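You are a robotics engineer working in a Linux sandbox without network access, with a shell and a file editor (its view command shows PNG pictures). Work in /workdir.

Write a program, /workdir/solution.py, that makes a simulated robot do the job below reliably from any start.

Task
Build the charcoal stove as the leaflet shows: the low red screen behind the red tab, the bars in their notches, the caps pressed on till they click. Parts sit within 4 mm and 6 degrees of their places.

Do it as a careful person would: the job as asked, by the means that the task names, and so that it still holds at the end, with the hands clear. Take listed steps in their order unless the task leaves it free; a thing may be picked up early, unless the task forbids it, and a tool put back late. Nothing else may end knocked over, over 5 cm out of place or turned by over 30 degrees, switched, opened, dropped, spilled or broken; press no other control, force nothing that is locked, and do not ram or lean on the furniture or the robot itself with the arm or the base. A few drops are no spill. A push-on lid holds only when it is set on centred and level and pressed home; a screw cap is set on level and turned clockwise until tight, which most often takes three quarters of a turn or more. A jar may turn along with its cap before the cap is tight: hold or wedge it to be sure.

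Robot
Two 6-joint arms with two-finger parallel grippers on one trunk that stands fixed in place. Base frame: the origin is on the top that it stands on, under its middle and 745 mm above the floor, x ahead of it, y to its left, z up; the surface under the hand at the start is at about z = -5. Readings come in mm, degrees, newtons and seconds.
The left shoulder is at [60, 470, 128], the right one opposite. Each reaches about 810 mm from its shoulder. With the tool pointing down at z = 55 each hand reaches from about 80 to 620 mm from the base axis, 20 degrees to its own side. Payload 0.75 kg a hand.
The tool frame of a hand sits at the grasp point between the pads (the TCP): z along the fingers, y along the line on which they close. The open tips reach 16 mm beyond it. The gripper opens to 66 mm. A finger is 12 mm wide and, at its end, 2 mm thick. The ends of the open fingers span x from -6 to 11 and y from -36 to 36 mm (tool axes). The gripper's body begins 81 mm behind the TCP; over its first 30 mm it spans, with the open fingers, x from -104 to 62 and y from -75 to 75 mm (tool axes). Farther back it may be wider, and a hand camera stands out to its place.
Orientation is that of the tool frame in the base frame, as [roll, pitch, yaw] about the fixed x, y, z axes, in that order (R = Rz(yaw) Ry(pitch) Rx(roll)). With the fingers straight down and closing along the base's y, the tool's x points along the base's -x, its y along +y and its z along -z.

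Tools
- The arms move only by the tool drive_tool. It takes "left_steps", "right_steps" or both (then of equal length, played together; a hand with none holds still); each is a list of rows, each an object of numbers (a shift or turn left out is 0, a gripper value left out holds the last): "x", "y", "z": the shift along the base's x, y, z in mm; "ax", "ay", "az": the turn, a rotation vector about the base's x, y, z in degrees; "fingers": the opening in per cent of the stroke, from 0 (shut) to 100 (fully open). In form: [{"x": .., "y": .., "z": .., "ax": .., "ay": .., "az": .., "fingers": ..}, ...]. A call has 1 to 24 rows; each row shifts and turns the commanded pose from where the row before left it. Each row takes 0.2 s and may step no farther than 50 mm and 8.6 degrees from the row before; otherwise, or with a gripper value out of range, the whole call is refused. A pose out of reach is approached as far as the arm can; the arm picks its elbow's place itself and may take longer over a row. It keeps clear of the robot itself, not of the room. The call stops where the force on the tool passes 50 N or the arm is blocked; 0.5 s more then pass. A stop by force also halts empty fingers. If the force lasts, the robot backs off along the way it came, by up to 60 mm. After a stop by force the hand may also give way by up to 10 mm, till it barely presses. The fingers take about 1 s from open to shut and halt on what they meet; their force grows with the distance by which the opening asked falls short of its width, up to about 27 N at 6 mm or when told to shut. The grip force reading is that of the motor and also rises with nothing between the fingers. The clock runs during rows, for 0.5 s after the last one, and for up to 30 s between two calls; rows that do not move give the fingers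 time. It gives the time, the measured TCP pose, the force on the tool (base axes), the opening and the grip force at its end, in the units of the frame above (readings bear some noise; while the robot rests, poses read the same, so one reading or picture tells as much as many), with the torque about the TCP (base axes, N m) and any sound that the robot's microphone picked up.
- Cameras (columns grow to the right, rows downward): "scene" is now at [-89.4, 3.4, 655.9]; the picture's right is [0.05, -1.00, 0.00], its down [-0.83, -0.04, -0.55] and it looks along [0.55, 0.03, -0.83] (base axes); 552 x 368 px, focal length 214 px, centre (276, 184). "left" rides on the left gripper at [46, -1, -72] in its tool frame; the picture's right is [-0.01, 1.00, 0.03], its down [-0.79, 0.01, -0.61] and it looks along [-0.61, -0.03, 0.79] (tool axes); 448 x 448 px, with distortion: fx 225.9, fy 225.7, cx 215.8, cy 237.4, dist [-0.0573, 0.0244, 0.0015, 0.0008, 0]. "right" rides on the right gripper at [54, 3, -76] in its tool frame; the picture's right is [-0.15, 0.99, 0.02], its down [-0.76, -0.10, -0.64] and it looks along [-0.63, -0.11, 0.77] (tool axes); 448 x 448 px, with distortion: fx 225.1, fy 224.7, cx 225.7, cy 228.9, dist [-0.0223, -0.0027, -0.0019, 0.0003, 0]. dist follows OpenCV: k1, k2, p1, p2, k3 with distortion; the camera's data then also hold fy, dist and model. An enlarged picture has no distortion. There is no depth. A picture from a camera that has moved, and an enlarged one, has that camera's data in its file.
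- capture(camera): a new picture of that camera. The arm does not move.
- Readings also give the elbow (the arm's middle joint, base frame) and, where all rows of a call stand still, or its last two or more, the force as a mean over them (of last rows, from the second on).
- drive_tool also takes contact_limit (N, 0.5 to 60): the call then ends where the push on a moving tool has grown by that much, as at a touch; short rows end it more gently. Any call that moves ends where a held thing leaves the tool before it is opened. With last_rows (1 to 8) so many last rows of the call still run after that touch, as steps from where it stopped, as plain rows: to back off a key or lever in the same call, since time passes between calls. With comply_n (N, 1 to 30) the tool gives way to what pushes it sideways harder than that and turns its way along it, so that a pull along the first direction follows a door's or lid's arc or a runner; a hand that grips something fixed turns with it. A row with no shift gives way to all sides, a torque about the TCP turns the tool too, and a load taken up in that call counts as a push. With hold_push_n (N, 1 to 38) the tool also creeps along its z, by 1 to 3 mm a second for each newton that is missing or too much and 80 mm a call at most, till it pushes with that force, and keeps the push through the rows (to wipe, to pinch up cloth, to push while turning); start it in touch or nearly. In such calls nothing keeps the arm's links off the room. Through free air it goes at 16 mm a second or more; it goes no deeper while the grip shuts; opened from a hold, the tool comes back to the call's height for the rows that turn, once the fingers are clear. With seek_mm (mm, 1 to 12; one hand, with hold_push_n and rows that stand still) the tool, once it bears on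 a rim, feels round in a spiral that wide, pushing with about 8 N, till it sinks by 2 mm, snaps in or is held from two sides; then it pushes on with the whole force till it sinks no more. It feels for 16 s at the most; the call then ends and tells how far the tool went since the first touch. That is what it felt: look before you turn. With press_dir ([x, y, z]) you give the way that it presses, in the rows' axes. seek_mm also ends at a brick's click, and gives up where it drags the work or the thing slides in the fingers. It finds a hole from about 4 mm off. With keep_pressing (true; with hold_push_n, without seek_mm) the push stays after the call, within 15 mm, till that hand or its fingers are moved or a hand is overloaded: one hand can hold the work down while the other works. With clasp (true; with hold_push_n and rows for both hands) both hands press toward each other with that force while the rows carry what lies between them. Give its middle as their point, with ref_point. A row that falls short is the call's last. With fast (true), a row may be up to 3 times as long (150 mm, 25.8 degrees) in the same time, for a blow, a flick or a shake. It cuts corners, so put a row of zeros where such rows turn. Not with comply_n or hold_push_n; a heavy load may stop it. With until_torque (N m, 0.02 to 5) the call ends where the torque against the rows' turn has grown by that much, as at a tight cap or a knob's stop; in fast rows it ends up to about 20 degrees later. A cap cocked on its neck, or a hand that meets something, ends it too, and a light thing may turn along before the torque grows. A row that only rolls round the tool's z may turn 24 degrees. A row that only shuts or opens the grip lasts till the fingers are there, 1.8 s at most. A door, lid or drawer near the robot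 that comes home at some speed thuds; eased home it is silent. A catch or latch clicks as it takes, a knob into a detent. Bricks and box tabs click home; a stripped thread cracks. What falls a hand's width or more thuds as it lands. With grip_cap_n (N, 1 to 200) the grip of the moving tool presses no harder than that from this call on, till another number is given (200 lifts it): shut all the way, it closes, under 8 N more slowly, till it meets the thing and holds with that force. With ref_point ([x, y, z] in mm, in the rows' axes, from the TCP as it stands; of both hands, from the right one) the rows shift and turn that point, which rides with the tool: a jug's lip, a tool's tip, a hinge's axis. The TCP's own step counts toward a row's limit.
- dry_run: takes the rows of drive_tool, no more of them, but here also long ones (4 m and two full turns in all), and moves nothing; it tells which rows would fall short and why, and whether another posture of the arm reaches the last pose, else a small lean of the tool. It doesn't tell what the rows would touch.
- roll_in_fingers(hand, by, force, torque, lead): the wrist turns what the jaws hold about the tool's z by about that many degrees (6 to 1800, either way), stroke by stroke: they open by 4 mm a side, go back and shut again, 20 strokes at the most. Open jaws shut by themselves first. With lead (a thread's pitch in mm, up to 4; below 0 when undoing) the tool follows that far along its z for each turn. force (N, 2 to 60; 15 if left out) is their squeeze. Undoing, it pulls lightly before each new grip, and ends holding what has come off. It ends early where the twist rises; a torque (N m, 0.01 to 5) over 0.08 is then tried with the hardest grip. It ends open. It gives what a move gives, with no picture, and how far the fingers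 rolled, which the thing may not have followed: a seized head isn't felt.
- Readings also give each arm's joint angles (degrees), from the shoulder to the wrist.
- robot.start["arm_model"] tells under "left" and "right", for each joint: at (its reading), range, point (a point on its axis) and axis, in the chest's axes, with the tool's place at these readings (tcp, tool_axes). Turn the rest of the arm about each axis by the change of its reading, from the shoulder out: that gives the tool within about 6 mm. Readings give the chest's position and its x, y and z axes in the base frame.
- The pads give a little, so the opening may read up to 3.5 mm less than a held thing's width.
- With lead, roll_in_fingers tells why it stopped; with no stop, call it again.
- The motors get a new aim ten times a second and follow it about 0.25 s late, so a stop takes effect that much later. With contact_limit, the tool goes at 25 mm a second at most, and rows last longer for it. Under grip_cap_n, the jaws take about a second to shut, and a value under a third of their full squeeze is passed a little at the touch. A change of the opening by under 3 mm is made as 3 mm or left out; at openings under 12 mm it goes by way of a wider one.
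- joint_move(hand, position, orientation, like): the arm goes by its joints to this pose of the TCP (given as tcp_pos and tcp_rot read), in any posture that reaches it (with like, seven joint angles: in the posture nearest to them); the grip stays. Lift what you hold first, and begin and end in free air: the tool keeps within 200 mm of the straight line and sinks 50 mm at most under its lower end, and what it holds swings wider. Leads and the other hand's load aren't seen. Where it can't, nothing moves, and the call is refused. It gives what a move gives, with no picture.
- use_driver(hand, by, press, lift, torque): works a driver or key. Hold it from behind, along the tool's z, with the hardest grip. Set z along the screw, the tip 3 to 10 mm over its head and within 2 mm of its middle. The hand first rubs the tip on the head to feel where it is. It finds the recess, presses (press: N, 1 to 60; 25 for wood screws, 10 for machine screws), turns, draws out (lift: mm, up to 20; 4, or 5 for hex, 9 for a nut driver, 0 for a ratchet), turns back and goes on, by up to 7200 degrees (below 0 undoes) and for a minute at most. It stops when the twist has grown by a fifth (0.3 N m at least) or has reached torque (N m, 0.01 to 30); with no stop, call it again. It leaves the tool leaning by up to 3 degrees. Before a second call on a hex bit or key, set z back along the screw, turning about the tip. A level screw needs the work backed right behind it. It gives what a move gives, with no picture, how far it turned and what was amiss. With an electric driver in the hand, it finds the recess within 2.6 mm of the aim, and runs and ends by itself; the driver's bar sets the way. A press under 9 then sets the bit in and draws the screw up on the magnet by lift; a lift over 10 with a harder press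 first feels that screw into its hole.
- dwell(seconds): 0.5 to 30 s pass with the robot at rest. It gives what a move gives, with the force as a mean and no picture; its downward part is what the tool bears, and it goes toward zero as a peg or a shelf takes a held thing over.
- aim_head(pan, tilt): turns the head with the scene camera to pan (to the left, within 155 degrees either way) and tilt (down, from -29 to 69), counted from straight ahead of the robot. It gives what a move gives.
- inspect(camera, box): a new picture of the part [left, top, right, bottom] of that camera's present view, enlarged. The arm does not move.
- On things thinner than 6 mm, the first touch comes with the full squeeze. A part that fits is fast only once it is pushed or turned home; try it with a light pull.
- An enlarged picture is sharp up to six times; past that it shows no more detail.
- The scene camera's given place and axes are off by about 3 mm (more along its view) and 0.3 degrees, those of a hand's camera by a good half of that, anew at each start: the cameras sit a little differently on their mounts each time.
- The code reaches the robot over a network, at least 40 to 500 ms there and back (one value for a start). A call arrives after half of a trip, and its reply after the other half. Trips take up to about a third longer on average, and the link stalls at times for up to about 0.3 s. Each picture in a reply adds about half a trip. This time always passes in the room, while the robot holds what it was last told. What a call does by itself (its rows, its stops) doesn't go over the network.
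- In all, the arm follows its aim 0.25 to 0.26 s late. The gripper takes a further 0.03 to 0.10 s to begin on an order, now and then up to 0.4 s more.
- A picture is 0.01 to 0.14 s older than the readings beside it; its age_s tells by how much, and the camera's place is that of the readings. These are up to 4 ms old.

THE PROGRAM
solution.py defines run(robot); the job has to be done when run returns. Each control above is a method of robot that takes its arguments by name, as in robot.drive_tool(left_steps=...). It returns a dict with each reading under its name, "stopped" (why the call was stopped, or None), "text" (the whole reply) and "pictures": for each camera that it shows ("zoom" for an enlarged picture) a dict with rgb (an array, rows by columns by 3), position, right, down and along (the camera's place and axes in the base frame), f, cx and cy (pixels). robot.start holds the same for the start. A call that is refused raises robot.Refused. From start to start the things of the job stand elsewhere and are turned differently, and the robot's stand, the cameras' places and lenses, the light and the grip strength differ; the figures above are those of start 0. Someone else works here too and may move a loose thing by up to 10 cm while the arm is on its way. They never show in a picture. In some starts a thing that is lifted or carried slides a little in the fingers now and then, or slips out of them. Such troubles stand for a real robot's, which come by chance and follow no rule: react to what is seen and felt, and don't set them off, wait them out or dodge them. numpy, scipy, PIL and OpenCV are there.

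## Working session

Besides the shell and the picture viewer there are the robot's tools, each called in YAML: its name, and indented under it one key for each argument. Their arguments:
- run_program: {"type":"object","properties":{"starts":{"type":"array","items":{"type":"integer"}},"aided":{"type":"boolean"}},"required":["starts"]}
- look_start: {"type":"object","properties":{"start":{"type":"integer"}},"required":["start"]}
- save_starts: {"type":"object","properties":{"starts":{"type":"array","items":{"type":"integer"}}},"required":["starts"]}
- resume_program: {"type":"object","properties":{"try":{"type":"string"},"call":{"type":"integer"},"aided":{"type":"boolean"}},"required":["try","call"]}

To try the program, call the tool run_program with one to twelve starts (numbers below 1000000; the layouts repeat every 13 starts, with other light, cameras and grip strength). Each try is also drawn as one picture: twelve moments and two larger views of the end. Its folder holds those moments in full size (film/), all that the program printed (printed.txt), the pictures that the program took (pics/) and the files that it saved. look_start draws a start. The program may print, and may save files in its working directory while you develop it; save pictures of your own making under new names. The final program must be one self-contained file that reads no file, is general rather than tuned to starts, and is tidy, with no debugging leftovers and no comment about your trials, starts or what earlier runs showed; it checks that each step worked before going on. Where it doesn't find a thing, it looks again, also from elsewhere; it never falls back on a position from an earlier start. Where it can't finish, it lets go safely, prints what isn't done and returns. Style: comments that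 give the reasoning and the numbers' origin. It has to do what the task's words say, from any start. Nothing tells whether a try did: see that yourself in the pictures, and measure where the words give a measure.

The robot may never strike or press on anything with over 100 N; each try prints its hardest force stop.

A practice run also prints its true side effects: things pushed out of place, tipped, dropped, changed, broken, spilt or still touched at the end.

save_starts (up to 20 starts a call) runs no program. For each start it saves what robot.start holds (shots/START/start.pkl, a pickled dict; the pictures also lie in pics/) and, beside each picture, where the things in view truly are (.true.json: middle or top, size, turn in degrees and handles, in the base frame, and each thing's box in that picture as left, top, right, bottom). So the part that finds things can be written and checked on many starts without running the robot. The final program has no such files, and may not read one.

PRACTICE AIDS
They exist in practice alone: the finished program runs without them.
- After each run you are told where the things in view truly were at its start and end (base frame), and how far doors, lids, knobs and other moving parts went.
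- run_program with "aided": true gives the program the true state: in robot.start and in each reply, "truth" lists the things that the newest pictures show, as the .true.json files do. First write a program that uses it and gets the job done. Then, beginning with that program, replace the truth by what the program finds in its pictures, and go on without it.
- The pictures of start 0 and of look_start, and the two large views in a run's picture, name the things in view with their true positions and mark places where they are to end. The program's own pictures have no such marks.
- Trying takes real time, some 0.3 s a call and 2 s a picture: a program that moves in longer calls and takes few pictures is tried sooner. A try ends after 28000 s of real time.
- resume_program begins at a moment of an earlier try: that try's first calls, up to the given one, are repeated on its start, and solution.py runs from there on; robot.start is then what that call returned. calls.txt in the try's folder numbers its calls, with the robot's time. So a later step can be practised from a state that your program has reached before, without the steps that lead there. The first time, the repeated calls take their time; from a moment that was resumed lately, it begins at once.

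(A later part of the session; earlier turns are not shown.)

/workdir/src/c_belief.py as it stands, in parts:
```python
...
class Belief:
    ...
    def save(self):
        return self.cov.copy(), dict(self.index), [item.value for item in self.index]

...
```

```bash
cd /workdir && grep -v -E " mv |fit#|calib|CHECK|time|seen" runs/022_start0/log.txt | awk -F'[][]' '($2>=300&&$2<=331)||($2>=425&&$2<=585)' | cut -c1-150; grep inhand runs/022_start0/log.txt | awk -F'[][]' '{split($4,a," "); if (a[1]^2+a[3]^2>4|| a[5]^2>2) print}'; python3 -c "
from PIL import Image
im=Image.open('runs/022_start0/film.png'); im.crop((0,600,1280,1000)).save('m1.png')"
```

```text
[302] inhand [-0.3 0.1 2.2 -0. -0.9 0.] [1.4 0.2 1.3 0.1 1. 0.2]
[302] probe [1.1 -0.2 7.5 1.2 -0.7 1.8]
[307] inhand [-0.4 0.1 3.5 0.1 -2.9 0.] [1.3 0.2 1. 0.1 0.9 0.2]
[307] probe [2.4 -0.5 12.5 2.8 -0.4 0.1]
[312] inhand [-0.1 -0. 0.4 -0. -0.4 0.1] [1.3 0.2 1. 0.1 0.9 0.2]
[312] probe [0.6 -0.5 3. 0.6 -0. -0.2]
[317] inhand [-0. -0. -1.2 0.1 -1.5 -0.] [1.3 0.2 1.1 0.1 0.9 0.2]
[317] probe [2.4 -0.9 4.2 2.5 0. -3.2]
[324] inhand [0.2 -0. -1.5 -0. 0.4 0.] [1.5 0.2 1.1 0.1 1. 0.2]
[324] probe [0.8 1. -5.2 0.8 1. -4.2]
[325] home 4 [18.1 -13.4 50.1 18.6 -7.7 35.8] [4.5, -12.1, 37.4]
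[326] home 10 [18.3 -15.6 50.8 19. -9.1 34.7] [2.5, -11.8, 43.8]
[331] placed 0.7 [-0.7 4.3 2.2 -0.7 4.6 -1.8]
[331] TROUBLE the right notched screen does not sit right
[427] inhand [-0.5 0.1 0.4 -0.2 0.1 -0.] [0.3 0.1 0.5 0.1 0.2 0.2]
[432] inhand [-0.1 0. 0.2 0. -0.1 0.] [0.3 0.1 0.5 0.1 0.2 0.2]
[432] probe [0. 0.9 -9.5 0.1 0.2 -8.8]
[433] home 4 [1.3 1. 0.5 1.3 0.8 0.8] [1.8, -2.5, 13.4]
[438] placed 0.99 [0.2 1. 0.8 0.2 0.8 0.9]
[438] plan back bar -> way station right [219. -232. 13.] [0. 0. 7.1] -22 1.38
[447] grip 12.2 12.52 27.2 [-0.3 -0.6 0. -0. -0. 0.1]
[451] inhand [-1.9 -0.1 -0.3 -0.7 0.5 0.3] [0.3 0.2 0.4 0.6 0.2 0.2]
[456] home 4 [-0.2 -0.5 -1.1 -0.2 0.6 -1.] [0.0, -2.7, 3.6]
[461] placed 0.93 [0.4 -1.3 -1. 0.3 0.9 -0.9]
[461] plan back bar -> back bar right [121. -222. 13.] [20. 0. 7.9] 38 5.98
[468] grip 12.2 12.52 27.4 [0.5 -0.3 0.1 -0.1 0.1 -0.1]
[473] inhand [-0.2 0. 0.4 0.2 0.1 0.] [0.4 0.2 0.3 0.7 0.1 0.2]
[478] inhand [0.5 0.1 -0.2 0.3 0.1 0.3] [0.4 0.2 0.3 0.6 0.1 0.2]
[478] probe [0.4 -0.5 -8.7 0.4 -0.7 -9.6]
[479] home 4 [0.5 -0.6 -0.7 0.5 -0.6 -2.1] [-3.6, -3.4, 2.4]
[484] placed 0.98 [0.4 -1.8 -1.6 0.3 -0.1 -1.7]
[484] plan middle bar -> middle bar right [165. -224. 14.] [0. 0. 7.9] 38 3.55
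[492] grip 12.2 12.52 26.5 [-0.6 0.3 1. 0.2 -0. -0.]
[497] inhand [0.1 0.1 0.3 1.7 -0. 1.1] [0.4 0.2 0.4 0.7 0.1 0.2]
[503] inhand [0.2 0.1 0. -0. -0. -0.1] [0.4 0.1 0.4 0.4 0.1 0.2]
[503] probe [0.8 -0.3 -8.2 0.8 -0.5 -8.1]
[504] home 4 [1.3 0. -0.8 1.3 -0.3 -1.5] [1.2, 1.2, 2.8]
[509] placed 0.95 [1.7 -0.1 -1.8 1.8 -0.1 -1.3]
[509] TROUBLE no bar is within reach
[509] plan back left cap -> way station right [307. -172. 5.] [0 0 8] -22 2.6
[513] TROUBLE the cap is not where it was
[527] refound [335.8 -237.2 -5.4]
[527] plan back left cap -> way station right [290. -235. 5.] [0 0 8] -22 2.61
[538] grip 26.3 27.12 27.1 [-0.9 0.5 1.6 0.1 0.1 -0.2]
[543] inhand [0.3 0.1 0.1 0.2 -0.1 -0.1] [0.2 0.2 0.3 0.3 0.4 1.]
[546] home 4 [0.9 3. 0. 1. 2.9 0.3] [2.3, 1.2, 11.3]
[547] home 12 [0.6 5.8 -0.3 0.8 5.6 0.4] [0.8, -1.7, 15.9]
[548] home 20 [0.8 9. -0.7 1. 8.7 0.3] [-0.1, -3.0, 21.6]
[549] home 28 [0.6 9.4 -0.6 0.8 9.1 0.6] [0.9, -9.2, 30.1]
[550] home 36 [0.6 9.6 -0.6 0.7 9.5 0.6] [1.3, -16.6, 41.1]
[555] placed 0.97 [0. 2.6 0.3 0. 2.6 0.3]
[555] plan back left cap -> back left cap left [90. 123. -5.] [0 0 8] 0 0.03
[569] grip 25.9 27.12 26.7 [0.1 1.4 0.3 -0.2 0.3 -0.4]
[573] inhand [-0.1 0.1 -1. -0.5 3.2 0.1] [0.1 0.1 0.4 0.4 0.4 1.]
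[578] inhand [0. 0. -0.1 -0.1 -0.1 0.] [0.1 0.1 0.4 0.3 0.3 0.9]
[578] probe [0.8 -0.5 -7.7 0.9 -0.4 -8.]
[579] home 4 [1.4 -1.4 0.6 1.4 -1.3 0.1] [0.6, 0.3, 11.4]
[580] TEXT ['heard: snap']
[580] home 12 [1.2 -1.4 -0.6 1.3 -1.4 -1.3] [3.6, -1.6, 18.3] eard: snap
[581] home 20 [1.9 -2.2 -0.7 2. -2.2 -1.9] [4.6, -3.1, 27.9]
[582] home 28 [3.2 -3. -1.1 3.3 -3. -2.9] [6.2, -2.6, 35.5]
[583] home 36 [5.9 -3.4 -1.1 6. -3.4 -3.5] [7.5, -3.0, 42.3]
[297] inhand [-1.4 0. -0.9 0.1 -6.4 0.3] [1. 0.2 0.9 0.2 0.7 0.2]
[302] inhand [-0.3 0.1 2.2 -0. -0.9 0.] [1.4 0.2 1.3 0.1 1. 0.2]
[307] inhand [-0.4 0.1 3.5 0.1 -2.9 0.] [1.3 0.2 1. 0.1 0.9 0.2]
[317] inhand [-0. -0. -1.2 0.1 -1.5 -0.] [1.3 0.2 1.1 0.1 0.9 0.2]
[376] inhand [-0.5 -1.5 -2.1 -0.8 5.7 -0.2] [3.1 0.3 2.4 0.1 1.9 0.2]
[401] inhand [-1.8 0.2 1.2 -0. -0.2 0.] [0.5 0.2 0.5 0.1 0.3 0.2]
[573] inhand [-0.1 0.1 -1. -0.5 3.2 0.1] [0.1 0.1 0.4 0.4 0.4 1.]
```

View /workdir/m1.png

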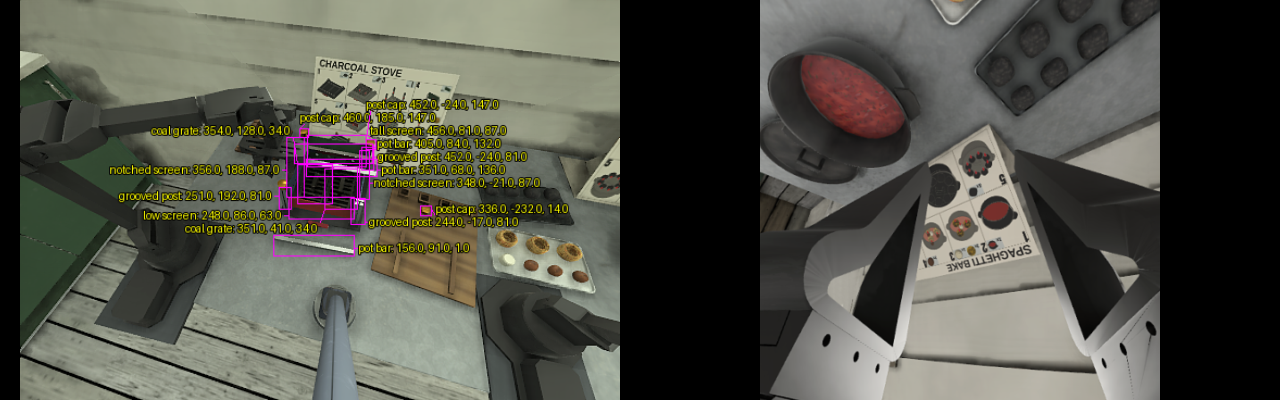

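```bash
cd /workdir && wc -l src/*.py exp/*.py && cat mk.sh lg.sh pt.sh
```

```text
   123 src/a_geom.py
   160 src/b_shapes.py
    79 src/c_belief.py
   262 src/d_arm.py
   247 src/e_vision.py
    91 src/f_find.py
   217 src/g_motion.py
   282 src/h_job.py
    76 exp/dbg.py
    24 exp/dev.py
    35 exp/e1.py
    26 exp/e10.py
    20 exp/e11.py
    41 exp/e2.py
    17 exp/e3.py
    12 exp/e4.py
     5 exp/e5.py
    12 exp/e6.py
    31 exp/e7.py
    37 exp/e8.py
     9 exp/e9.py
    17 exp/hover.py
    26 exp/lagdata.py
    43 exp/lib0.py
   127 exp/offline.py
    34 exp/plan_test.py
     8 exp/t1.py
    26 exp/t10.py
    27 exp/t11.py
    37 exp/t12.py
    39 exp/t2.py
    15 exp/t3.py
    22 exp/t4.py
    48 exp/t5.py
    26 exp/t6.py
    15 exp/t7.py
    23 exp/t8.py
    11 exp/t9.py
  2350 total
#!/bin/bash
cd /workdir; cat src/[a-h]*.py exp/dbg.py "$@" > solution.py
#!/bin/bash
d=$(ls -d /workdir/runs/* | tail -1); echo $d; grep -v -E "${1:-calib| mv }" $d/log.txt | cut -c1-${2:-200}
export OMP_NUM_THREADS=1 OPENBLAS_NUM_THREADS=1
cd /workdir; (python3 exp/plan_test.py 0 1 2 3 4 5 6 > /tmp/p1.txt 2>&1 &  python3 exp/plan_test.py 7 8 9 10 11 12 > /tmp/p2.txt 2>&1; wait; tail -n 7 /tmp/p1.txt /tmp/p2.txt)
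```

```bash
cd /workdir && cat src/a_geom.py src/b_shapes.py src/c_belief.py
```

```text
import collections
import functools
import itertools

import cv2
import numpy as np
from scipy import ndimage
from scipy.spatial.transform import Rotation

# ----------------------------------------------------------------------------
# Poses: 4 x 4 matrices, lengths in mm, angles in degrees
# ----------------------------------------------------------------------------
X, Y, Z = np.eye(3)
DEG = np.pi / 180


def unit(v):
    v = np.asarray(v, float)
    return v / np.maximum(np.linalg.norm(v, axis=-1, keepdims=True), 1e-9)


def norm(v):
    return float(np.linalg.norm(v))


def turn(rotvec):
    return cv2.Rodrigues(np.asarray(rotvec, float) * DEG)[0]


def rotvec(R):
    return Rotation.from_matrix(R[:3, :3]).as_rotvec() / DEG


def pose(p=(0, 0, 0), R=np.eye(3)):
    T = np.eye(4)
    T[:3, :3], T[:3, 3] = R, p
    return T


def flat_pose(x, y, z, yaw=0.0):
    return pose((x, y, z), turn(Z * yaw))


def inv(T):
    return pose(-T[:3, :3].T @ T[:3, 3], T[:3, :3].T)


def apply(T, points):
    return np.asarray(points, float) @ T[:3, :3].T + T[:3, 3]


def shifted(T, d):
    return pose(T[:3, 3] + d, T[:3, :3])


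def nudged(T, d):
    """T moved by d = (shift, turn), both in T's own axes."""
    return T @ pose(d[:3], turn(d[3:6]))


def offset(A, B):
    """The d for which nudged(A, d) is B."""
    D = inv(A) @ B
    return np.r_[D[:3, 3], rotvec(D)]


def between(A, B, t):
    """The pose at share t of the straight way from A to B."""
    return nudged(A, offset(A, B) * t)


def yaw_of(T):
    return np.arctan2(T[1, 0], T[0, 0]) / DEG


def angle(a, b):
    return float(np.arccos(np.clip(unit(a) @ unit(b), -1, 1)) / DEG)


def wrap(a, period=360.0):
    return (a + period / 2) % period - period / 2


def twists(T):
    """Rows: what each component of d in nudged(T, d) does, as (v, w) with dp = v + w x p."""
    axes = T[:3, :3].T
    return np.block([[axes, 0 * axes], [np.cross(T[:3, 3], axes) * DEG, axes * DEG]])


def box(xs, ys, zs):
    return np.sort(np.array([xs, ys, zs], float).T, axis=0)


def corners(b):
    return np.array(list(itertools.product(*b.T)))


def skin(solid, spacing):
    """Points over the surface of a solid with eight corners."""
    c = solid.reshape(2, 2, 2, 3)
    counts = [int(np.linalg.norm(np.diff(c, axis=i), axis=-1).max() / spacing) + 2 for i in range(3)]
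    grid = np.array(list(itertools.product(*[np.linspace(0, 1, n) for n in counts])))
    grid = grid[((grid == 0) | (grid == 1)).any(1)]
    w = np.stack([1 - grid, grid], -1)
    return np.einsum("ni,nj,nk,ijkd->nd", w[:, 0], w[:, 1], w[:, 2], c)


def box_distance(boxes, points):
    """Distance of each point from the nearest box, below zero inside one."""
    d = np.maximum(boxes[:, 0] - points[:, None], points[:, None] - boxes[:, 1])
    return (np.linalg.norm(np.maximum(d, 0), axis=2) + np.minimum(d.max(2), 0)).min(1)


def blocked(boxes, points, eye, grow):
    """Which points are hidden from the eye by the boxes, these grown by so much."""
    ray = eye - points
    ray = np.where(abs(ray) < 1e-6, 1e-6, ray)[:, None]
    a = (boxes[:, 0] - grow - points[:, None]) / ray
    b = (boxes[:, 1] + grow - points[:, None]) / ray
    enter, leave = np.minimum(a, b).max(2), np.maximum(a, b).min(2)
    return ((leave > enter) & (leave > 0) & (enter < 1)).any(1)


# ----------------------------------------------------------------------------
# The kit. Its measures were taken from enlarged pictures; the kit's size
# varies, so all of them are multiplied by one scale that is found at run time.
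# ----------------------------------------------------------------------------
PITCH = 100.0  # from the base's middle to a socket, along either side
PLATE_TOP = 18.0  # the base's plate above the table
SOCKET_TOP, TRAY_TOP, TRAY_MIDDLE = 22.0, 12.0, 41.75
POST_TOP, PIN_TOP = 120.0, 128.0
SCREEN_HALF, TALL, LOW = 95.2, 95.0, 50.0
NOTCHES, NOTCH_DEPTH = (50.0, 0.0, -50.0), 8.0
BOARD_TOP, RAIL_TOP, RACK_FLOOR = 10.0, 18.0, 12.0  # where the loose parts rest
HOLDERS = (93.0, 31.0, -31.0, -93.0)  # the posts' places across their board
EDGE_STEP = 1.5  # spacing of the points that stand for an edge


def prism(outline, low, high, axes=(0, 1, 2), smooth=False, faint=False):
    """Edge points of an anticlockwise outline drawn out from low to high.

    A row holds the point, the edge's direction, the normals of its two faces,
    and a flag for edges that show only where they bound the silhouette.
    """
    rows = []

    def edge(a, b, n1, n2, flag):
        n = max(1, round(norm(b - a) / EDGE_STEP))
        along = (np.arange(n)[:, None] + 0.5) / n
        rows.append(np.c_[a + along * (b - a), np.tile(np.r_[unit(b - a), n1, n2, flag], (n, 1))])

    u, v, w = np.eye(3)[list(axes)]
    ring = [a * u + b * v for a, b in outline]
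    sides = list(zip(ring, ring[1:] + ring[:1]))
    normals = [unit((b - a) @ v * u - (b - a) @ u * v) for a, b in sides]
    for i, (a, b) in enumerate(sides):
        edge(a + low * w, b + low * w, normals[i], -w, faint)
        edge(a + high * w, b + high * w, normals[i], w, faint)
        edge(a + low * w, a + high * w, normals[i], normals[i - 1], smooth or faint)
    return np.vstack(rows)


def box_edges(b, faint=False):
    (x0, y0, z0), (x1, y1, z1) = b
    return prism([(x0, y0), (x1, y0), (x1, y1), (x0, y1)], z0, z1, faint=faint)


def cylinder(radius, low, high):
    a = np.arange(32) * np.pi / 16
    return prism(radius * np.c_[np.cos(a), np.sin(a)], low, high, smooth=True)


def frame(x, y, inner_x, inner_y, wall, height):
    """Four walls round an opening with these half widths."""
    ox, oy = inner_x + wall, inner_y + wall
    return ([box((x + s * inner_x, x + s * ox), (y - oy, y + oy), (0, height)) for s in (-1, 1)]
            + [box((x - ox, x + ox), (y + s * inner_y, y + s * oy), (0, height)) for s in (-1, 1)])


def spots(xs, ys, zs):
    return np.array(list(itertools.product(xs, ys, zs)), float)


class Shape:
    """A part's model. The origin is the middle of its underside, x runs along it.

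    Its paint tells, by colour, some spots that show that colour from above.
    Its heft is its weight as a share of a hand's, as the arms' sag shows it.
    """

    def __init__(self, name, boxes, paint, edges=None, bulk=None, symmetry=2, heft=0.25, topples=()):
        self.name, self.boxes, self.paint, self.symmetry, self.heft = name, np.array(boxes), paint, symmetry, heft
        self.rests = [turn(rotation) for rotation in (0 * X, *topples)]  # the ways in which it can lie
        e = np.vstack(edges or [box_edges(b) for b in boxes])
        for a, b in ((1, -1), (-1, 1)):  # where two boxes lie flush there is no edge
            e = e[box_distance(self.boxes, e[:, :3] + 0.05 * (a * e[:, 6:9] + b * e[:, 9:12])) > 0]
        # Shuffled, so that any leading share of the points covers the whole shape.
        e = np.random.default_rng(0).permutation(e)
        self.points, self.tangents = e[:, :3], e[:, 3:6]
        self.normals, self.outline_only = (e[:, 6:9], e[:, 9:12]), e[:, 12] > 0
        self.bounds = np.array([self.points.min(0), self.points.max(0)])
        self.bulk = np.array(bulk or [self.bounds])  # what a hand must keep clear of
        self.skin = np.vstack([skin(corners(b), 12) for b in self.bulk])

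    def facing(self, eye, among=None):
        """Which edge points face an eye at this place."""
        front1, front2 = ((n[:among] * (eye - self.points[:among])).sum(1) > 0 for n in self.normals)
        return np.flatnonzero(np.where(self.outline_only[:among], front1 ^ front2, front1 | front2))


def base_shape():
    """The base's origin is on top of its plate; the red tab is on its -x side."""
    plate = box((-122, 122), (-122, 122), (-3, 0))
    boxes = [box((-134, -122), (-30, 30), (-3, 2))]
    bulk = [box((-134, 122), (-122, 122), (-PLATE_TOP, 0)), box((-82, 82), (-84, 84), (0, TRAY_TOP))]
    for y in (-1, 1):
        boxes += frame(0, y * TRAY_MIDDLE, 78.75, 38.75, 3, TRAY_TOP)
        for x in (-1, 1):
            walls = frame(x * PITCH, y * PITCH, 10.35, 10.35, 2.95, SOCKET_TOP)
            boxes += walls
            bulk.append(np.array([walls[0][0], walls[1][1]]))
    paint = {"red": spots([-128], [0, -20, 20], [2]), "plain": spots([-100, 0, 100], [-60, 60], [0])}
    return Shape("base", boxes + [plate], paint, [box_edges(b) for b in boxes] + [box_edges(plate, True)], bulk, 1)


def board_shape():
    """The board on which posts, caps and bars wait; its origin is under the middle of the row of posts."""
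    boxes = [box((-265, 31), (-130, 130), (0, BOARD_TOP))]
    boxes += [box((-253, -125), (y - 6, y + 6), (BOARD_TOP, RAIL_TOP)) for y in (-70, 70)]
    holders = [b + BOARD_TOP * Z for y in HOLDERS for b in frame(0, y, 11.3, 11.3, 4.7, 14)]
    bulk = boxes + [box((-16, 16), (y - 16, y + 16), (0, BOARD_TOP + 14)) for y in HOLDERS]
    paint = {"brown": spots([-40, -100, -250], [0, -115, -60, 60, 115], [BOARD_TOP])}
    return Shape("board", boxes + holders, paint, bulk=bulk, symmetry=1)


def grate_shape():
    handle = box((-27, 27), (-6, 6), (18, 38))
    rails = [box((-77.5, 77.5), (s * 31.5, s * 37.5), (12, 18)) for s in (-1, 1)]
    rungs = [box((x - 3, x + 3), (-31.5, 31.5), (12, 18)) for x in np.linspace(-74.5, 74.5, 10)]
    paint = {"dark": spots([0, -72, -41, 41, 72], [0, -32, 32], [18])}
    return Shape("grate", [handle] + rails + rungs, paint, bulk=[handle, box((-77.5, 77.5), (-37.5, 37.5), (0, 18))], heft=0.45)


def post_shape():
    ribs = [box((x * 1.85, x * 10), (y * 1.85, y * 10), (0, POST_TOP)) for x in (-1, 1) for y in (-1, 1)]
    core = [box((-4, 4), (-4, 4), (0, POST_TOP)), box((-2.8, 2.8), (-2.8, 2.8), (POST_TOP, PIN_TOP))]
    pin = cylinder(4, POST_TOP, PIN_TOP - 1.5)
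    pin = pin[pin[:, 12] > 0]  # of the polished pin only the sides show
    bulk = [box((-10, 10), (-10, 10), (0, POST_TOP)), box((-4, 4), (-4, 4), (0, PIN_TOP))]
    return Shape("post", ribs + core, {"any": spots([0], [0], [60, 10, 110])}, [box_edges(b) for b in ribs] + [pin], bulk, 4, topples=[90 * Y])


def screen_shape(name, colour, height, notches=()):
    h, floor = SCREEN_HALF, height - NOTCH_DEPTH
    outline = [(-h, height), (-h, 4), (4 - h, 0), (h - 4, 0), (h, 4), (h, height)]
    for x in notches:
        outline += [(x + 9.3, height), (x + 6.8, height - 2.5), (x + 6.8, floor),
                    (x - 6.8, floor), (x - 6.8, height - 2.5), (x - 9.3, height)]
    ends = [h] + [x + d for x in notches for d in (9.3, -9.3)] + [-h]
    boxes = [box((4 - h, h - 4), (-1, 1), (0, floor)), box((-h, h), (-1, 1), (4, floor))]
    boxes += [box(ends[i:i + 2], (-1, 1), (4, height)) for i in range(0, len(ends), 2)]
    paint = {colour: spots([25, -87, -70, -25, 70, 87], [0], [height - 7, height - 16])}
    return Shape(name, boxes, paint, [prism(outline, -1, 1, axes=(0, 2, 1))], heft=height / 330, topples=[90 * X])


def cap_shape():
    boxes = [box((-a, a), (-b, b), (0, 13)) for a, b in ((12, 4.9), (9.1, 9.1), (4.9, 12))]
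    bulk = [box((-a, a), (-b, b), (0, 15)) for a, b in ((13, 6), (10.5, 10.5), (6, 13))]
    paint = {"gold": spots([0, -6, 6], [0, -6, 6], [14])}
    return Shape("cap", boxes + [box((-5, 5), (-5, 5), (0, 15.5))], paint, [cylinder(13, 0, 13)], bulk, 360, heft=0, topples=[90 * Y, 180 * Y])


BASE, BOARD, GRATE, POST, CAP = base_shape(), board_shape(), grate_shape(), post_shape(), cap_shape()
TALL_SCREEN = screen_shape("tall screen", "green", TALL)
NOTCHED_SCREEN = screen_shape("notched screen", "blue", TALL, NOTCHES)
LOW_SCREEN = screen_shape("low screen", "red", LOW)
SCREENS = (TALL_SCREEN, NOTCHED_SCREEN, LOW_SCREEN)
BAR = Shape("bar", [box((-115, 115), (-6, 6), (0, 12))], {"light": spots([0, -108, -72, -36, 36, 72, 108], [0], [12])})
# The leaflet is about A3, at a scale of its own; its bulk includes the prop behind it.
LEAFLETS = [Shape("leaflet", [s * box((0, 0.5), (-210, 210), (0, 297))], {"light": s * spots([0], [0, -195, 195], [20, 280])},
                  bulk=[s * box((-8, 90), (-218, 218), (0, 305))], symmetry=1) for s in np.arange(0.85, 1.18, 0.04)]


# ----------------------------------------------------------------------------
# What is not known exactly: one Kalman filter holds the cameras' and joints'
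# errors, the kit's scale and the pose of every part
# ----------------------------------------------------------------------------
class Unknown:
    """A vector or a pose under estimation."""

    def __init__(self, value):
        self.value = np.array(value, float)
        self.size = 6 if self.value.ndim == 2 else len(self.value)

    def move(self, d):
        self.value = nudged(self.value, d) if self.value.ndim == 2 else self.value + d


class Thing(Unknown):
    """A part. Its value is its pose in its parent: the base, a hand, or None for the room."""

    def __init__(self, shape, T, parent=None):
        super().__init__(T)
        self.shape, self.parent = shape, parent

    @property
    def pose(self):
        return self.parent.pose @ self.value if self.parent else self.value

    def levers(self):
        """How the pose follows each unknown that it hangs on."""
        return {**(self.parent.levers() if self.parent else {}), self: twists(self.pose)}


class Belief:
    def __init__(self):
        self.index, self.cov = {}, np.zeros((0, 0))

    def reset(self, item, sd, about=None):
        """Forget what was learnt of the item; it is now known to within sd."""
        if item not in self.index:
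            self.index[item] = len(self.cov) + np.arange(item.size)
            self.cov = np.pad(self.cov, (0, item.size))
        self.fade(item, 0.0)
        self.loosen(item, sd, about)
        return item

    def fade(self, item, share):
        i = self.index[item]
        self.cov[i] *= share
        self.cov[:, i] *= share

    def loosen(self, item, sd, about=None):
        """Add doubt. For a pose, about is the frame on it whose shifts and turns sd means."""
        root = np.diag(np.broadcast_to(sd, item.size).astype(float))
        if about is not None:
            root = root @ twists(about) / [1, 1, 1, DEG, DEG, DEG]
        self.cov[np.ix_(self.index[item], self.index[item])] += root.T @ root

    def spread(self, item):
        return np.sqrt(np.diag(self.cov)[self.index[item]])

    def modes(self, items):
        """Columns: changes of the whole state, of unit likelihood, that span the doubt in items."""
        i = np.concatenate([self.index[item] for item in items])
        size, axes = np.linalg.eigh(self.cov[np.ix_(i, i)])
        keep = size > 1e-10
        return self.cov[:, i] @ axes[:, keep] / np.sqrt(size[keep])

    def move(self, d):
        for item, i in self.index.items():
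            item.move(d[i])

    def save(self):
        return self.cov.copy(), dict(self.index), [item.value for item in self.index]

    def restore(self, saved):
        self.cov, self.index = saved[0].copy(), dict(saved[1])
        for item, value in zip(self.index, saved[2]):
            item.value = value
```

```bash
cd /workdir && cat src/d_arm.py
```

```text
# ----------------------------------------------------------------------------
# The arms
# ----------------------------------------------------------------------------
DOWN = np.diag([-1.0, 1.0, -1.0])  # fingers straight down, closing along the base's y
STROKE = 66.0
TIP = 16.0  # the fingertips beyond the TCP


class Trouble(Exception):
    """A step did not work out."""


def wedge(a, b):
    """Corners of the solid between two cross sections (z, x from, x to, y from, y to)."""
    return np.array([[x, y, z] for z, *r in (a, b) for x in r[:2] for y in r[2:]], float)


# The hand in the tool frame, from the robot's data sheet and its pictures.
FINGER = [wedge((TIP, -6, 6, 0, 2), (-46, -24, 24, 1.5, 26)), wedge((-46, -25, 25, 1.5, 29), (-81, -20, 20, 3, 30))]
PALM = [wedge((z0, x0, x1, -y, y), (z1, x0, x1, -y, y)) for x0, x1, y, z0, z1 in (
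    (-36, 36, 75, -104, -81),  # the fingers' rail
    (-104, -55, 25, -140, -85),  # the bracket opposite the camera
    (-60, 25, 25, -150, -100),  # the motor
    (-25, 25, 32, -215, -150),  # the wrist
    (38, 70, 14, -95, -62))]  # the camera
FINGER_SKIN = np.vstack([skin(FINGER[0], 9), skin(FINGER[1], 15)])
PALM_SKIN = np.vstack([skin(solid, 17) for solid in PALM])


def both_fingers(points, opening):
    return [(points + Y * opening / 2) * [1, side, 1] for side in (-1, 1)]


def camera_pose(picture):
    u, _, v = np.linalg.svd(np.array([picture["right"], picture["down"], picture["along"]], float).T)
    return pose(picture["position"], u @ v)


class Lag:
    """How far each joint rests short of its command, learnt as the arm moves.

    It is the sum of a sag under weight, a constant, and friction against the
    way the joint last moved, of which a part grows with the weight.
    """

    SCATTER = np.array([0.1, 0.15, 0.23, 0.16, 0.22, 0.2])  # degrees, from call to call

    def __init__(self):
        # Per joint: sag per metre of lever, constant, friction per metre, plain friction; measured, in degrees.
        self.terms = np.array([[0, 0, 0, 0.12], [2.5, 0, 1.5, 0.08], [1.4, 0, 0.2, 0.28],
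                               [2.8, 0, 0, 0.1], [1.8, 0, 0, 0.13], [0, 0, 0, 0.13]])
        self.cov = np.zeros((6, 4, 4))
        self.loosen([0.35, 0.2, 0.25, 0.04])

    def loosen(self, sd):
        self.cov = self.cov + np.diag(np.square(sd))

    @staticmethod
    def factors(levers, heading):
        return np.c_[levers, np.ones(6), heading * abs(levers), heading * np.ones(6)]

    def expect(self, levers, heading):
        return (self.factors(levers, heading) * self.terms).sum(1)

    def learn(self, levers, heading, lag, which):
        f = self.factors(levers, heading)
        cf = np.einsum("jab,jb->ja", self.cov, f)
        sd = np.sqrt((f * cf).sum(1) + self.SCATTER ** 2)
        gain = cf * (which / sd ** 2)[:, None]
        self.terms = self.terms + gain * (lag - self.expect(levers, heading)).clip(-2 * sd, 2 * sd)[:, None]
        self.cov = self.cov - gain[:, :, None] * cf[:, None]


class Arm:
    """An arm whose true joint angles are its readings plus offsets found by sight."""

    # What the offsets leave unexplained, in mm and degrees; it changes over about 150 mm of travel.
    SLOP, SLOP_RANGE = np.array([0.3, 0.3, 0.3, 0.07, 0.07, 0.07]), 150.0

    def __init__(self, robot, side, belief):
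        self.robot, self.side, self.belief = robot, side, belief
        model = robot.start["arm_model"][side]
        _, shoulder, _, elbow, _, wrist, _ = np.array(model["point"])
        self.sign = np.sign(model["axis"][0][2])
        self.shoulder = shoulder + robot.start["chest position"]
        self.lengths = norm(elbow - shoulder), norm(wrist - elbow), norm(model["tcp"] - wrist)
        self.crook = angle(elbow - shoulder, Z) * np.sign((elbow - shoulder)[:2] @ (wrist - shoulder)[:2]) - model["at"][1]
        self.range = np.delete(np.array(model["range"]), 2, axis=0)  # the third entry is no joint
        self.range[4, 0] = 8  # the wrist stays bent one way, clear of its singular pose
        self.reading = robot.start
        self.q = self.joints(self.read_pose())
        self.load, self.touching, self.heard = None, False, ""
        self.lag = Lag()
        self.aim, self.heading = self.q, np.zeros(6)  # the readings last aimed at, and from which side
        self.command = self.command_for(self.aim, self.heading)
        self.offsets = belief.reset(Unknown(np.zeros(6)), [0.7, 0.8, 1.0, 2.2, 2.2, 2.5])
        self.stand = belief.reset(Unknown(pose(self.shoulder)), [3, 3, 3, 0.45, 0.45, 0.1])
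        self.slop = belief.reset(Unknown(pose()), self.SLOP)
        mount = inv(self.read_pose()) @ camera_pose(robot.start["pictures"][side])
        self.camera = belief.reset(Thing(None, mount, self), [1.5, 1.5, 2.0, 0.25, 0.25, 0.25])

    def read_pose(self):
        rpy = self.reading[self.side + "_tcp_rot"]
        return pose(self.reading[self.side + "_tcp_pos"], Rotation.from_euler("xyz", rpy, degrees=True).as_matrix())

    @property
    def opening(self):
        return self.reading[self.side + "_grip_width"]

    @property
    def pose(self):
        """The best guess of where the tool truly is."""
        return self.pose_at(self.q)

    @property
    def footing(self):
        """From where the arm is said to stand to where it stands."""
        return self.stand.value @ pose(-self.shoulder)

    def pose_at(self, q):
        return self.footing @ self.chain(q + self.offsets.value)[0] @ self.slop.value

    def levers(self, q=None):
        q = self.q if q is None else q
        _, points, axes = self.chain(q + self.offsets.value)
        return {self.offsets: np.c_[np.cross(apply(self.footing, points), axes), axes] * DEG,
                self.stand: twists(self.stand.value), self.slop: twists(self.pose_at(q))}

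    def chain(self, q):
        """The tool's pose, and a point on each joint's axis with that axis."""
        upper, fore, hand = self.lengths
        swing = turn(Z * self.sign * q[0])
        elbow = self.shoulder + upper * (swing @ turn(Y * (q[1] + self.crook)))[:, 2]
        forearm = swing @ turn(Y * (q[1] + q[2])) @ turn(Z * self.sign * q[3])
        wrist = elbow + fore * forearm[:, 2]
        R = forearm @ turn(Y * q[4]) @ turn(Z * self.sign * q[5])
        axes = [Z * self.sign, swing[:, 1], swing[:, 1], forearm[:, 2] * self.sign, forearm[:, 1], R[:, 2] * self.sign]
        return pose(wrist + hand * R[:, 2], R), np.array([self.shoulder] * 2 + [elbow] + [wrist] * 3), np.array(axes)

    def joints(self, T):
        """The elbow-up joint angles for a tool pose, None beyond the arm's length."""
        upper, fore, hand = self.lengths
        wrist = T[:3, 3] - hand * T[:3, 2] - self.shoulder
        d = norm(wrist)
        if not 60 < d < upper + fore - 0.5:
            return None
        swing = np.arctan2(wrist[1], wrist[0]) / DEG
        lean = np.arctan2(norm(wrist[:2]), wrist[2])
        lift = (lean - np.arccos((upper ** 2 + d * d - fore ** 2) / (2 * upper * d))) / DEG - self.crook
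        slope = (lean + np.arccos((fore ** 2 + d * d - upper ** 2) / (2 * fore * d))) / DEG
        W = (turn(Z * swing) @ turn(Y * slope)).T @ T[:3, :3]
        roll, bend, spin = np.arctan2([W[1, 2], norm(W[:2, 2]), W[2, 1]], [W[0, 2], W[2, 2], -W[2, 0]]) / DEG
        return np.array([self.sign * swing, lift, slope - lift, self.sign * roll, bend, self.sign * spin])

    def solve(self, T, spare=1.0):
        """The readings at which the tool truly has this pose, None without so many degrees to spare."""
        q = self.joints(inv(self.footing) @ T @ inv(self.slop.value))
        if q is None or q[2] < self.crook + 8 + 3 * spare:  # a nearly straight elbow moves in jerks
            return None
        q = q - self.offsets.value
        return q if ((q > self.range[:, 0] + spare) & (q < self.range[:, 1] - spare)).all() else None

    def solids(self):
        """Corners of convex solids that cover hand and arm, in the room."""
        shoulder, _, elbow, wrist, *_ = apply(self.footing, self.chain(self.q + self.offsets.value)[1])
        hand = [s for solid in FINGER for s in both_fingers(solid, self.opening)] + PALM
        cube = corners(box((-1, 1), (-1, 1), (-1, 1)))
        links = [(elbow, wrist, 28), (shoulder, elbow, 45), (shoulder - 100 * Z, shoulder, 50)]
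        return [apply(self.pose, s) for s in hand] + [np.vstack([a + r * cube, b + r * cube]) for a, b, r in links]

    def drive(self, rows):
        """Send rows, 24 to a call, up to the first stop. Returns why it stopped, or None."""
        before, self.heard = self.q, ""
        for i in range(0, len(rows), 24):
            self.reading = self.robot.drive_tool(**{self.side + "_steps": rows[i:i + 24]})
            self.heard += self.reading["text"]
            if self.reading["stopped"]:
                break
        self.q = self.joints(self.read_pose())
        if self.q is None:
            self.q = np.delete(self.reading[self.side + "_joint angles"], 2)
        d = offset(self.chain(before)[0], self.read_pose())
        kept = np.exp(-(norm(d[:3]) + 3 * norm(d[3:])) / self.SLOP_RANGE)
        self.slop.value = between(pose(), self.slop.value, kept)
        self.belief.fade(self.slop, kept)
        self.belief.loosen(self.slop, self.SLOP * np.sqrt(1.1 - kept ** 2))
        return self.reading["stopped"]

    def outreach(self, q):
        """How far out from the shoulder the hand's weight is."""
        T, points, _ = self.chain(q)
        return norm(((2 * points[3] + T[:3, 3]) / 3 - self.shoulder)[:2])

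    def weight_levers(self, q):
        """The lever, in metres, with which the hand's weight bears on each joint; a load adds its share."""
        T, points, axes = self.chain(q)
        weight = np.array([(2 * points[3] + T[:3, 3]) / 3] * 3 + [T[:3, 3]] * 3)
        heft = self.load.shape.heft if self.load else 0
        return (np.cross(weight - points + heft * (T[:3, 3] - points), Z) * axes).sum(1) / 1000

    def command_for(self, q, heading):
        return self.chain(q + self.lag.expect(self.weight_levers(q), heading))[0]

    def rows_to(self, T):
        d = np.r_[T[:3, 3] - self.command[:3, 3], rotvec(T[:3, :3] @ self.command[:3, :3].T)]
        n = int(max(norm(d[:3]) / 48, norm(d[3:]) / 8.4)) + 1  # a row's limits
        self.command = T
        return [dict(zip(("x", "y", "z", "ax", "ay", "az"), (d / n).tolist())) for _ in range(n)]

    def line(self, A, B, step):
        """Readings along the straight way from pose A to B, a row's step apart; None if out of reach."""
        d = offset(A, B)
        n = int(max(norm(d[:3]), 5 * norm(d[3:])) / step) + 1
        path = [self.solve(nudged(A, d * (i + 1) / n)) for i in range(n)]
        return None if any(q is None for q in path) else path

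    def follow(self, path, touching=False):
        """Go through these readings. Touching, the arm may stay behind them and presses instead."""
        T0 = self.pose  #DBG
        start, rows = self.q, []
        for goal in path:
            # A joint that need not move is commanded to the middle of its friction, where scatter does not stir it.
            moves = abs(goal - self.aim) > [0.02, 0.03, 0.05, 0.05, 0.05, 0.08]
            self.aim, self.heading = np.where(moves, goal, self.aim), np.where(moves, np.sign(goal - self.aim), self.heading)
            rows += self.rows_to(self.command_for(self.aim, self.heading))
        stopped = self.drive(rows + [{"x": 0}])
        levers = self.weight_levers(self.q)
        self.lag.loosen([0, 0.2 * np.sqrt(min(1, 0.03 + norm(self.q - start) / 60)), 0, 0])
        if stopped:  # the robot then holds the pose that it has
            self.command = self.read_pose()
        elif not touching and not self.touching:
            short = self.aim - self.q
            self.lag.learn(levers, self.heading, self.lag.expect(levers, self.heading) + short, self.heading != 0)
        debug_move(self, T0, path, touching)  #DBG
        self.touching = touching
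        if stopped or not touching:
            self.aim, self.heading = self.q, np.zeros(6)
        if stopped:
            raise Trouble(stopped)

    def straight(self, *poses, step=12.0, touching=False):
        """Go through these poses in straight lines."""
        path, last = [], self.pose_at(self.aim)
        for T in poses:
            piece = self.line(last, T, step)
            if piece is None:
                raise Trouble(f"the {self.side} hand cannot reach that far")
            path, last = path + piece, T
        self.follow(path, touching)

    def settle(self, T, within=1.5, tries=4):
        """Correct until the tool is so near T, in mm; a degree counts as 2 mm."""
        for _ in range(tries):
            d = offset(self.pose, T)
            if max(norm(d[:3]), 2 * norm(d[3:])) < within:
                break
            self.straight(T, step=6)

    def fingers(self, opening, wait=1):
        self.drive([{"fingers": float(np.clip(100 * opening / STROKE, 0, 100))}] + [{"x": 0}] * wait)
```

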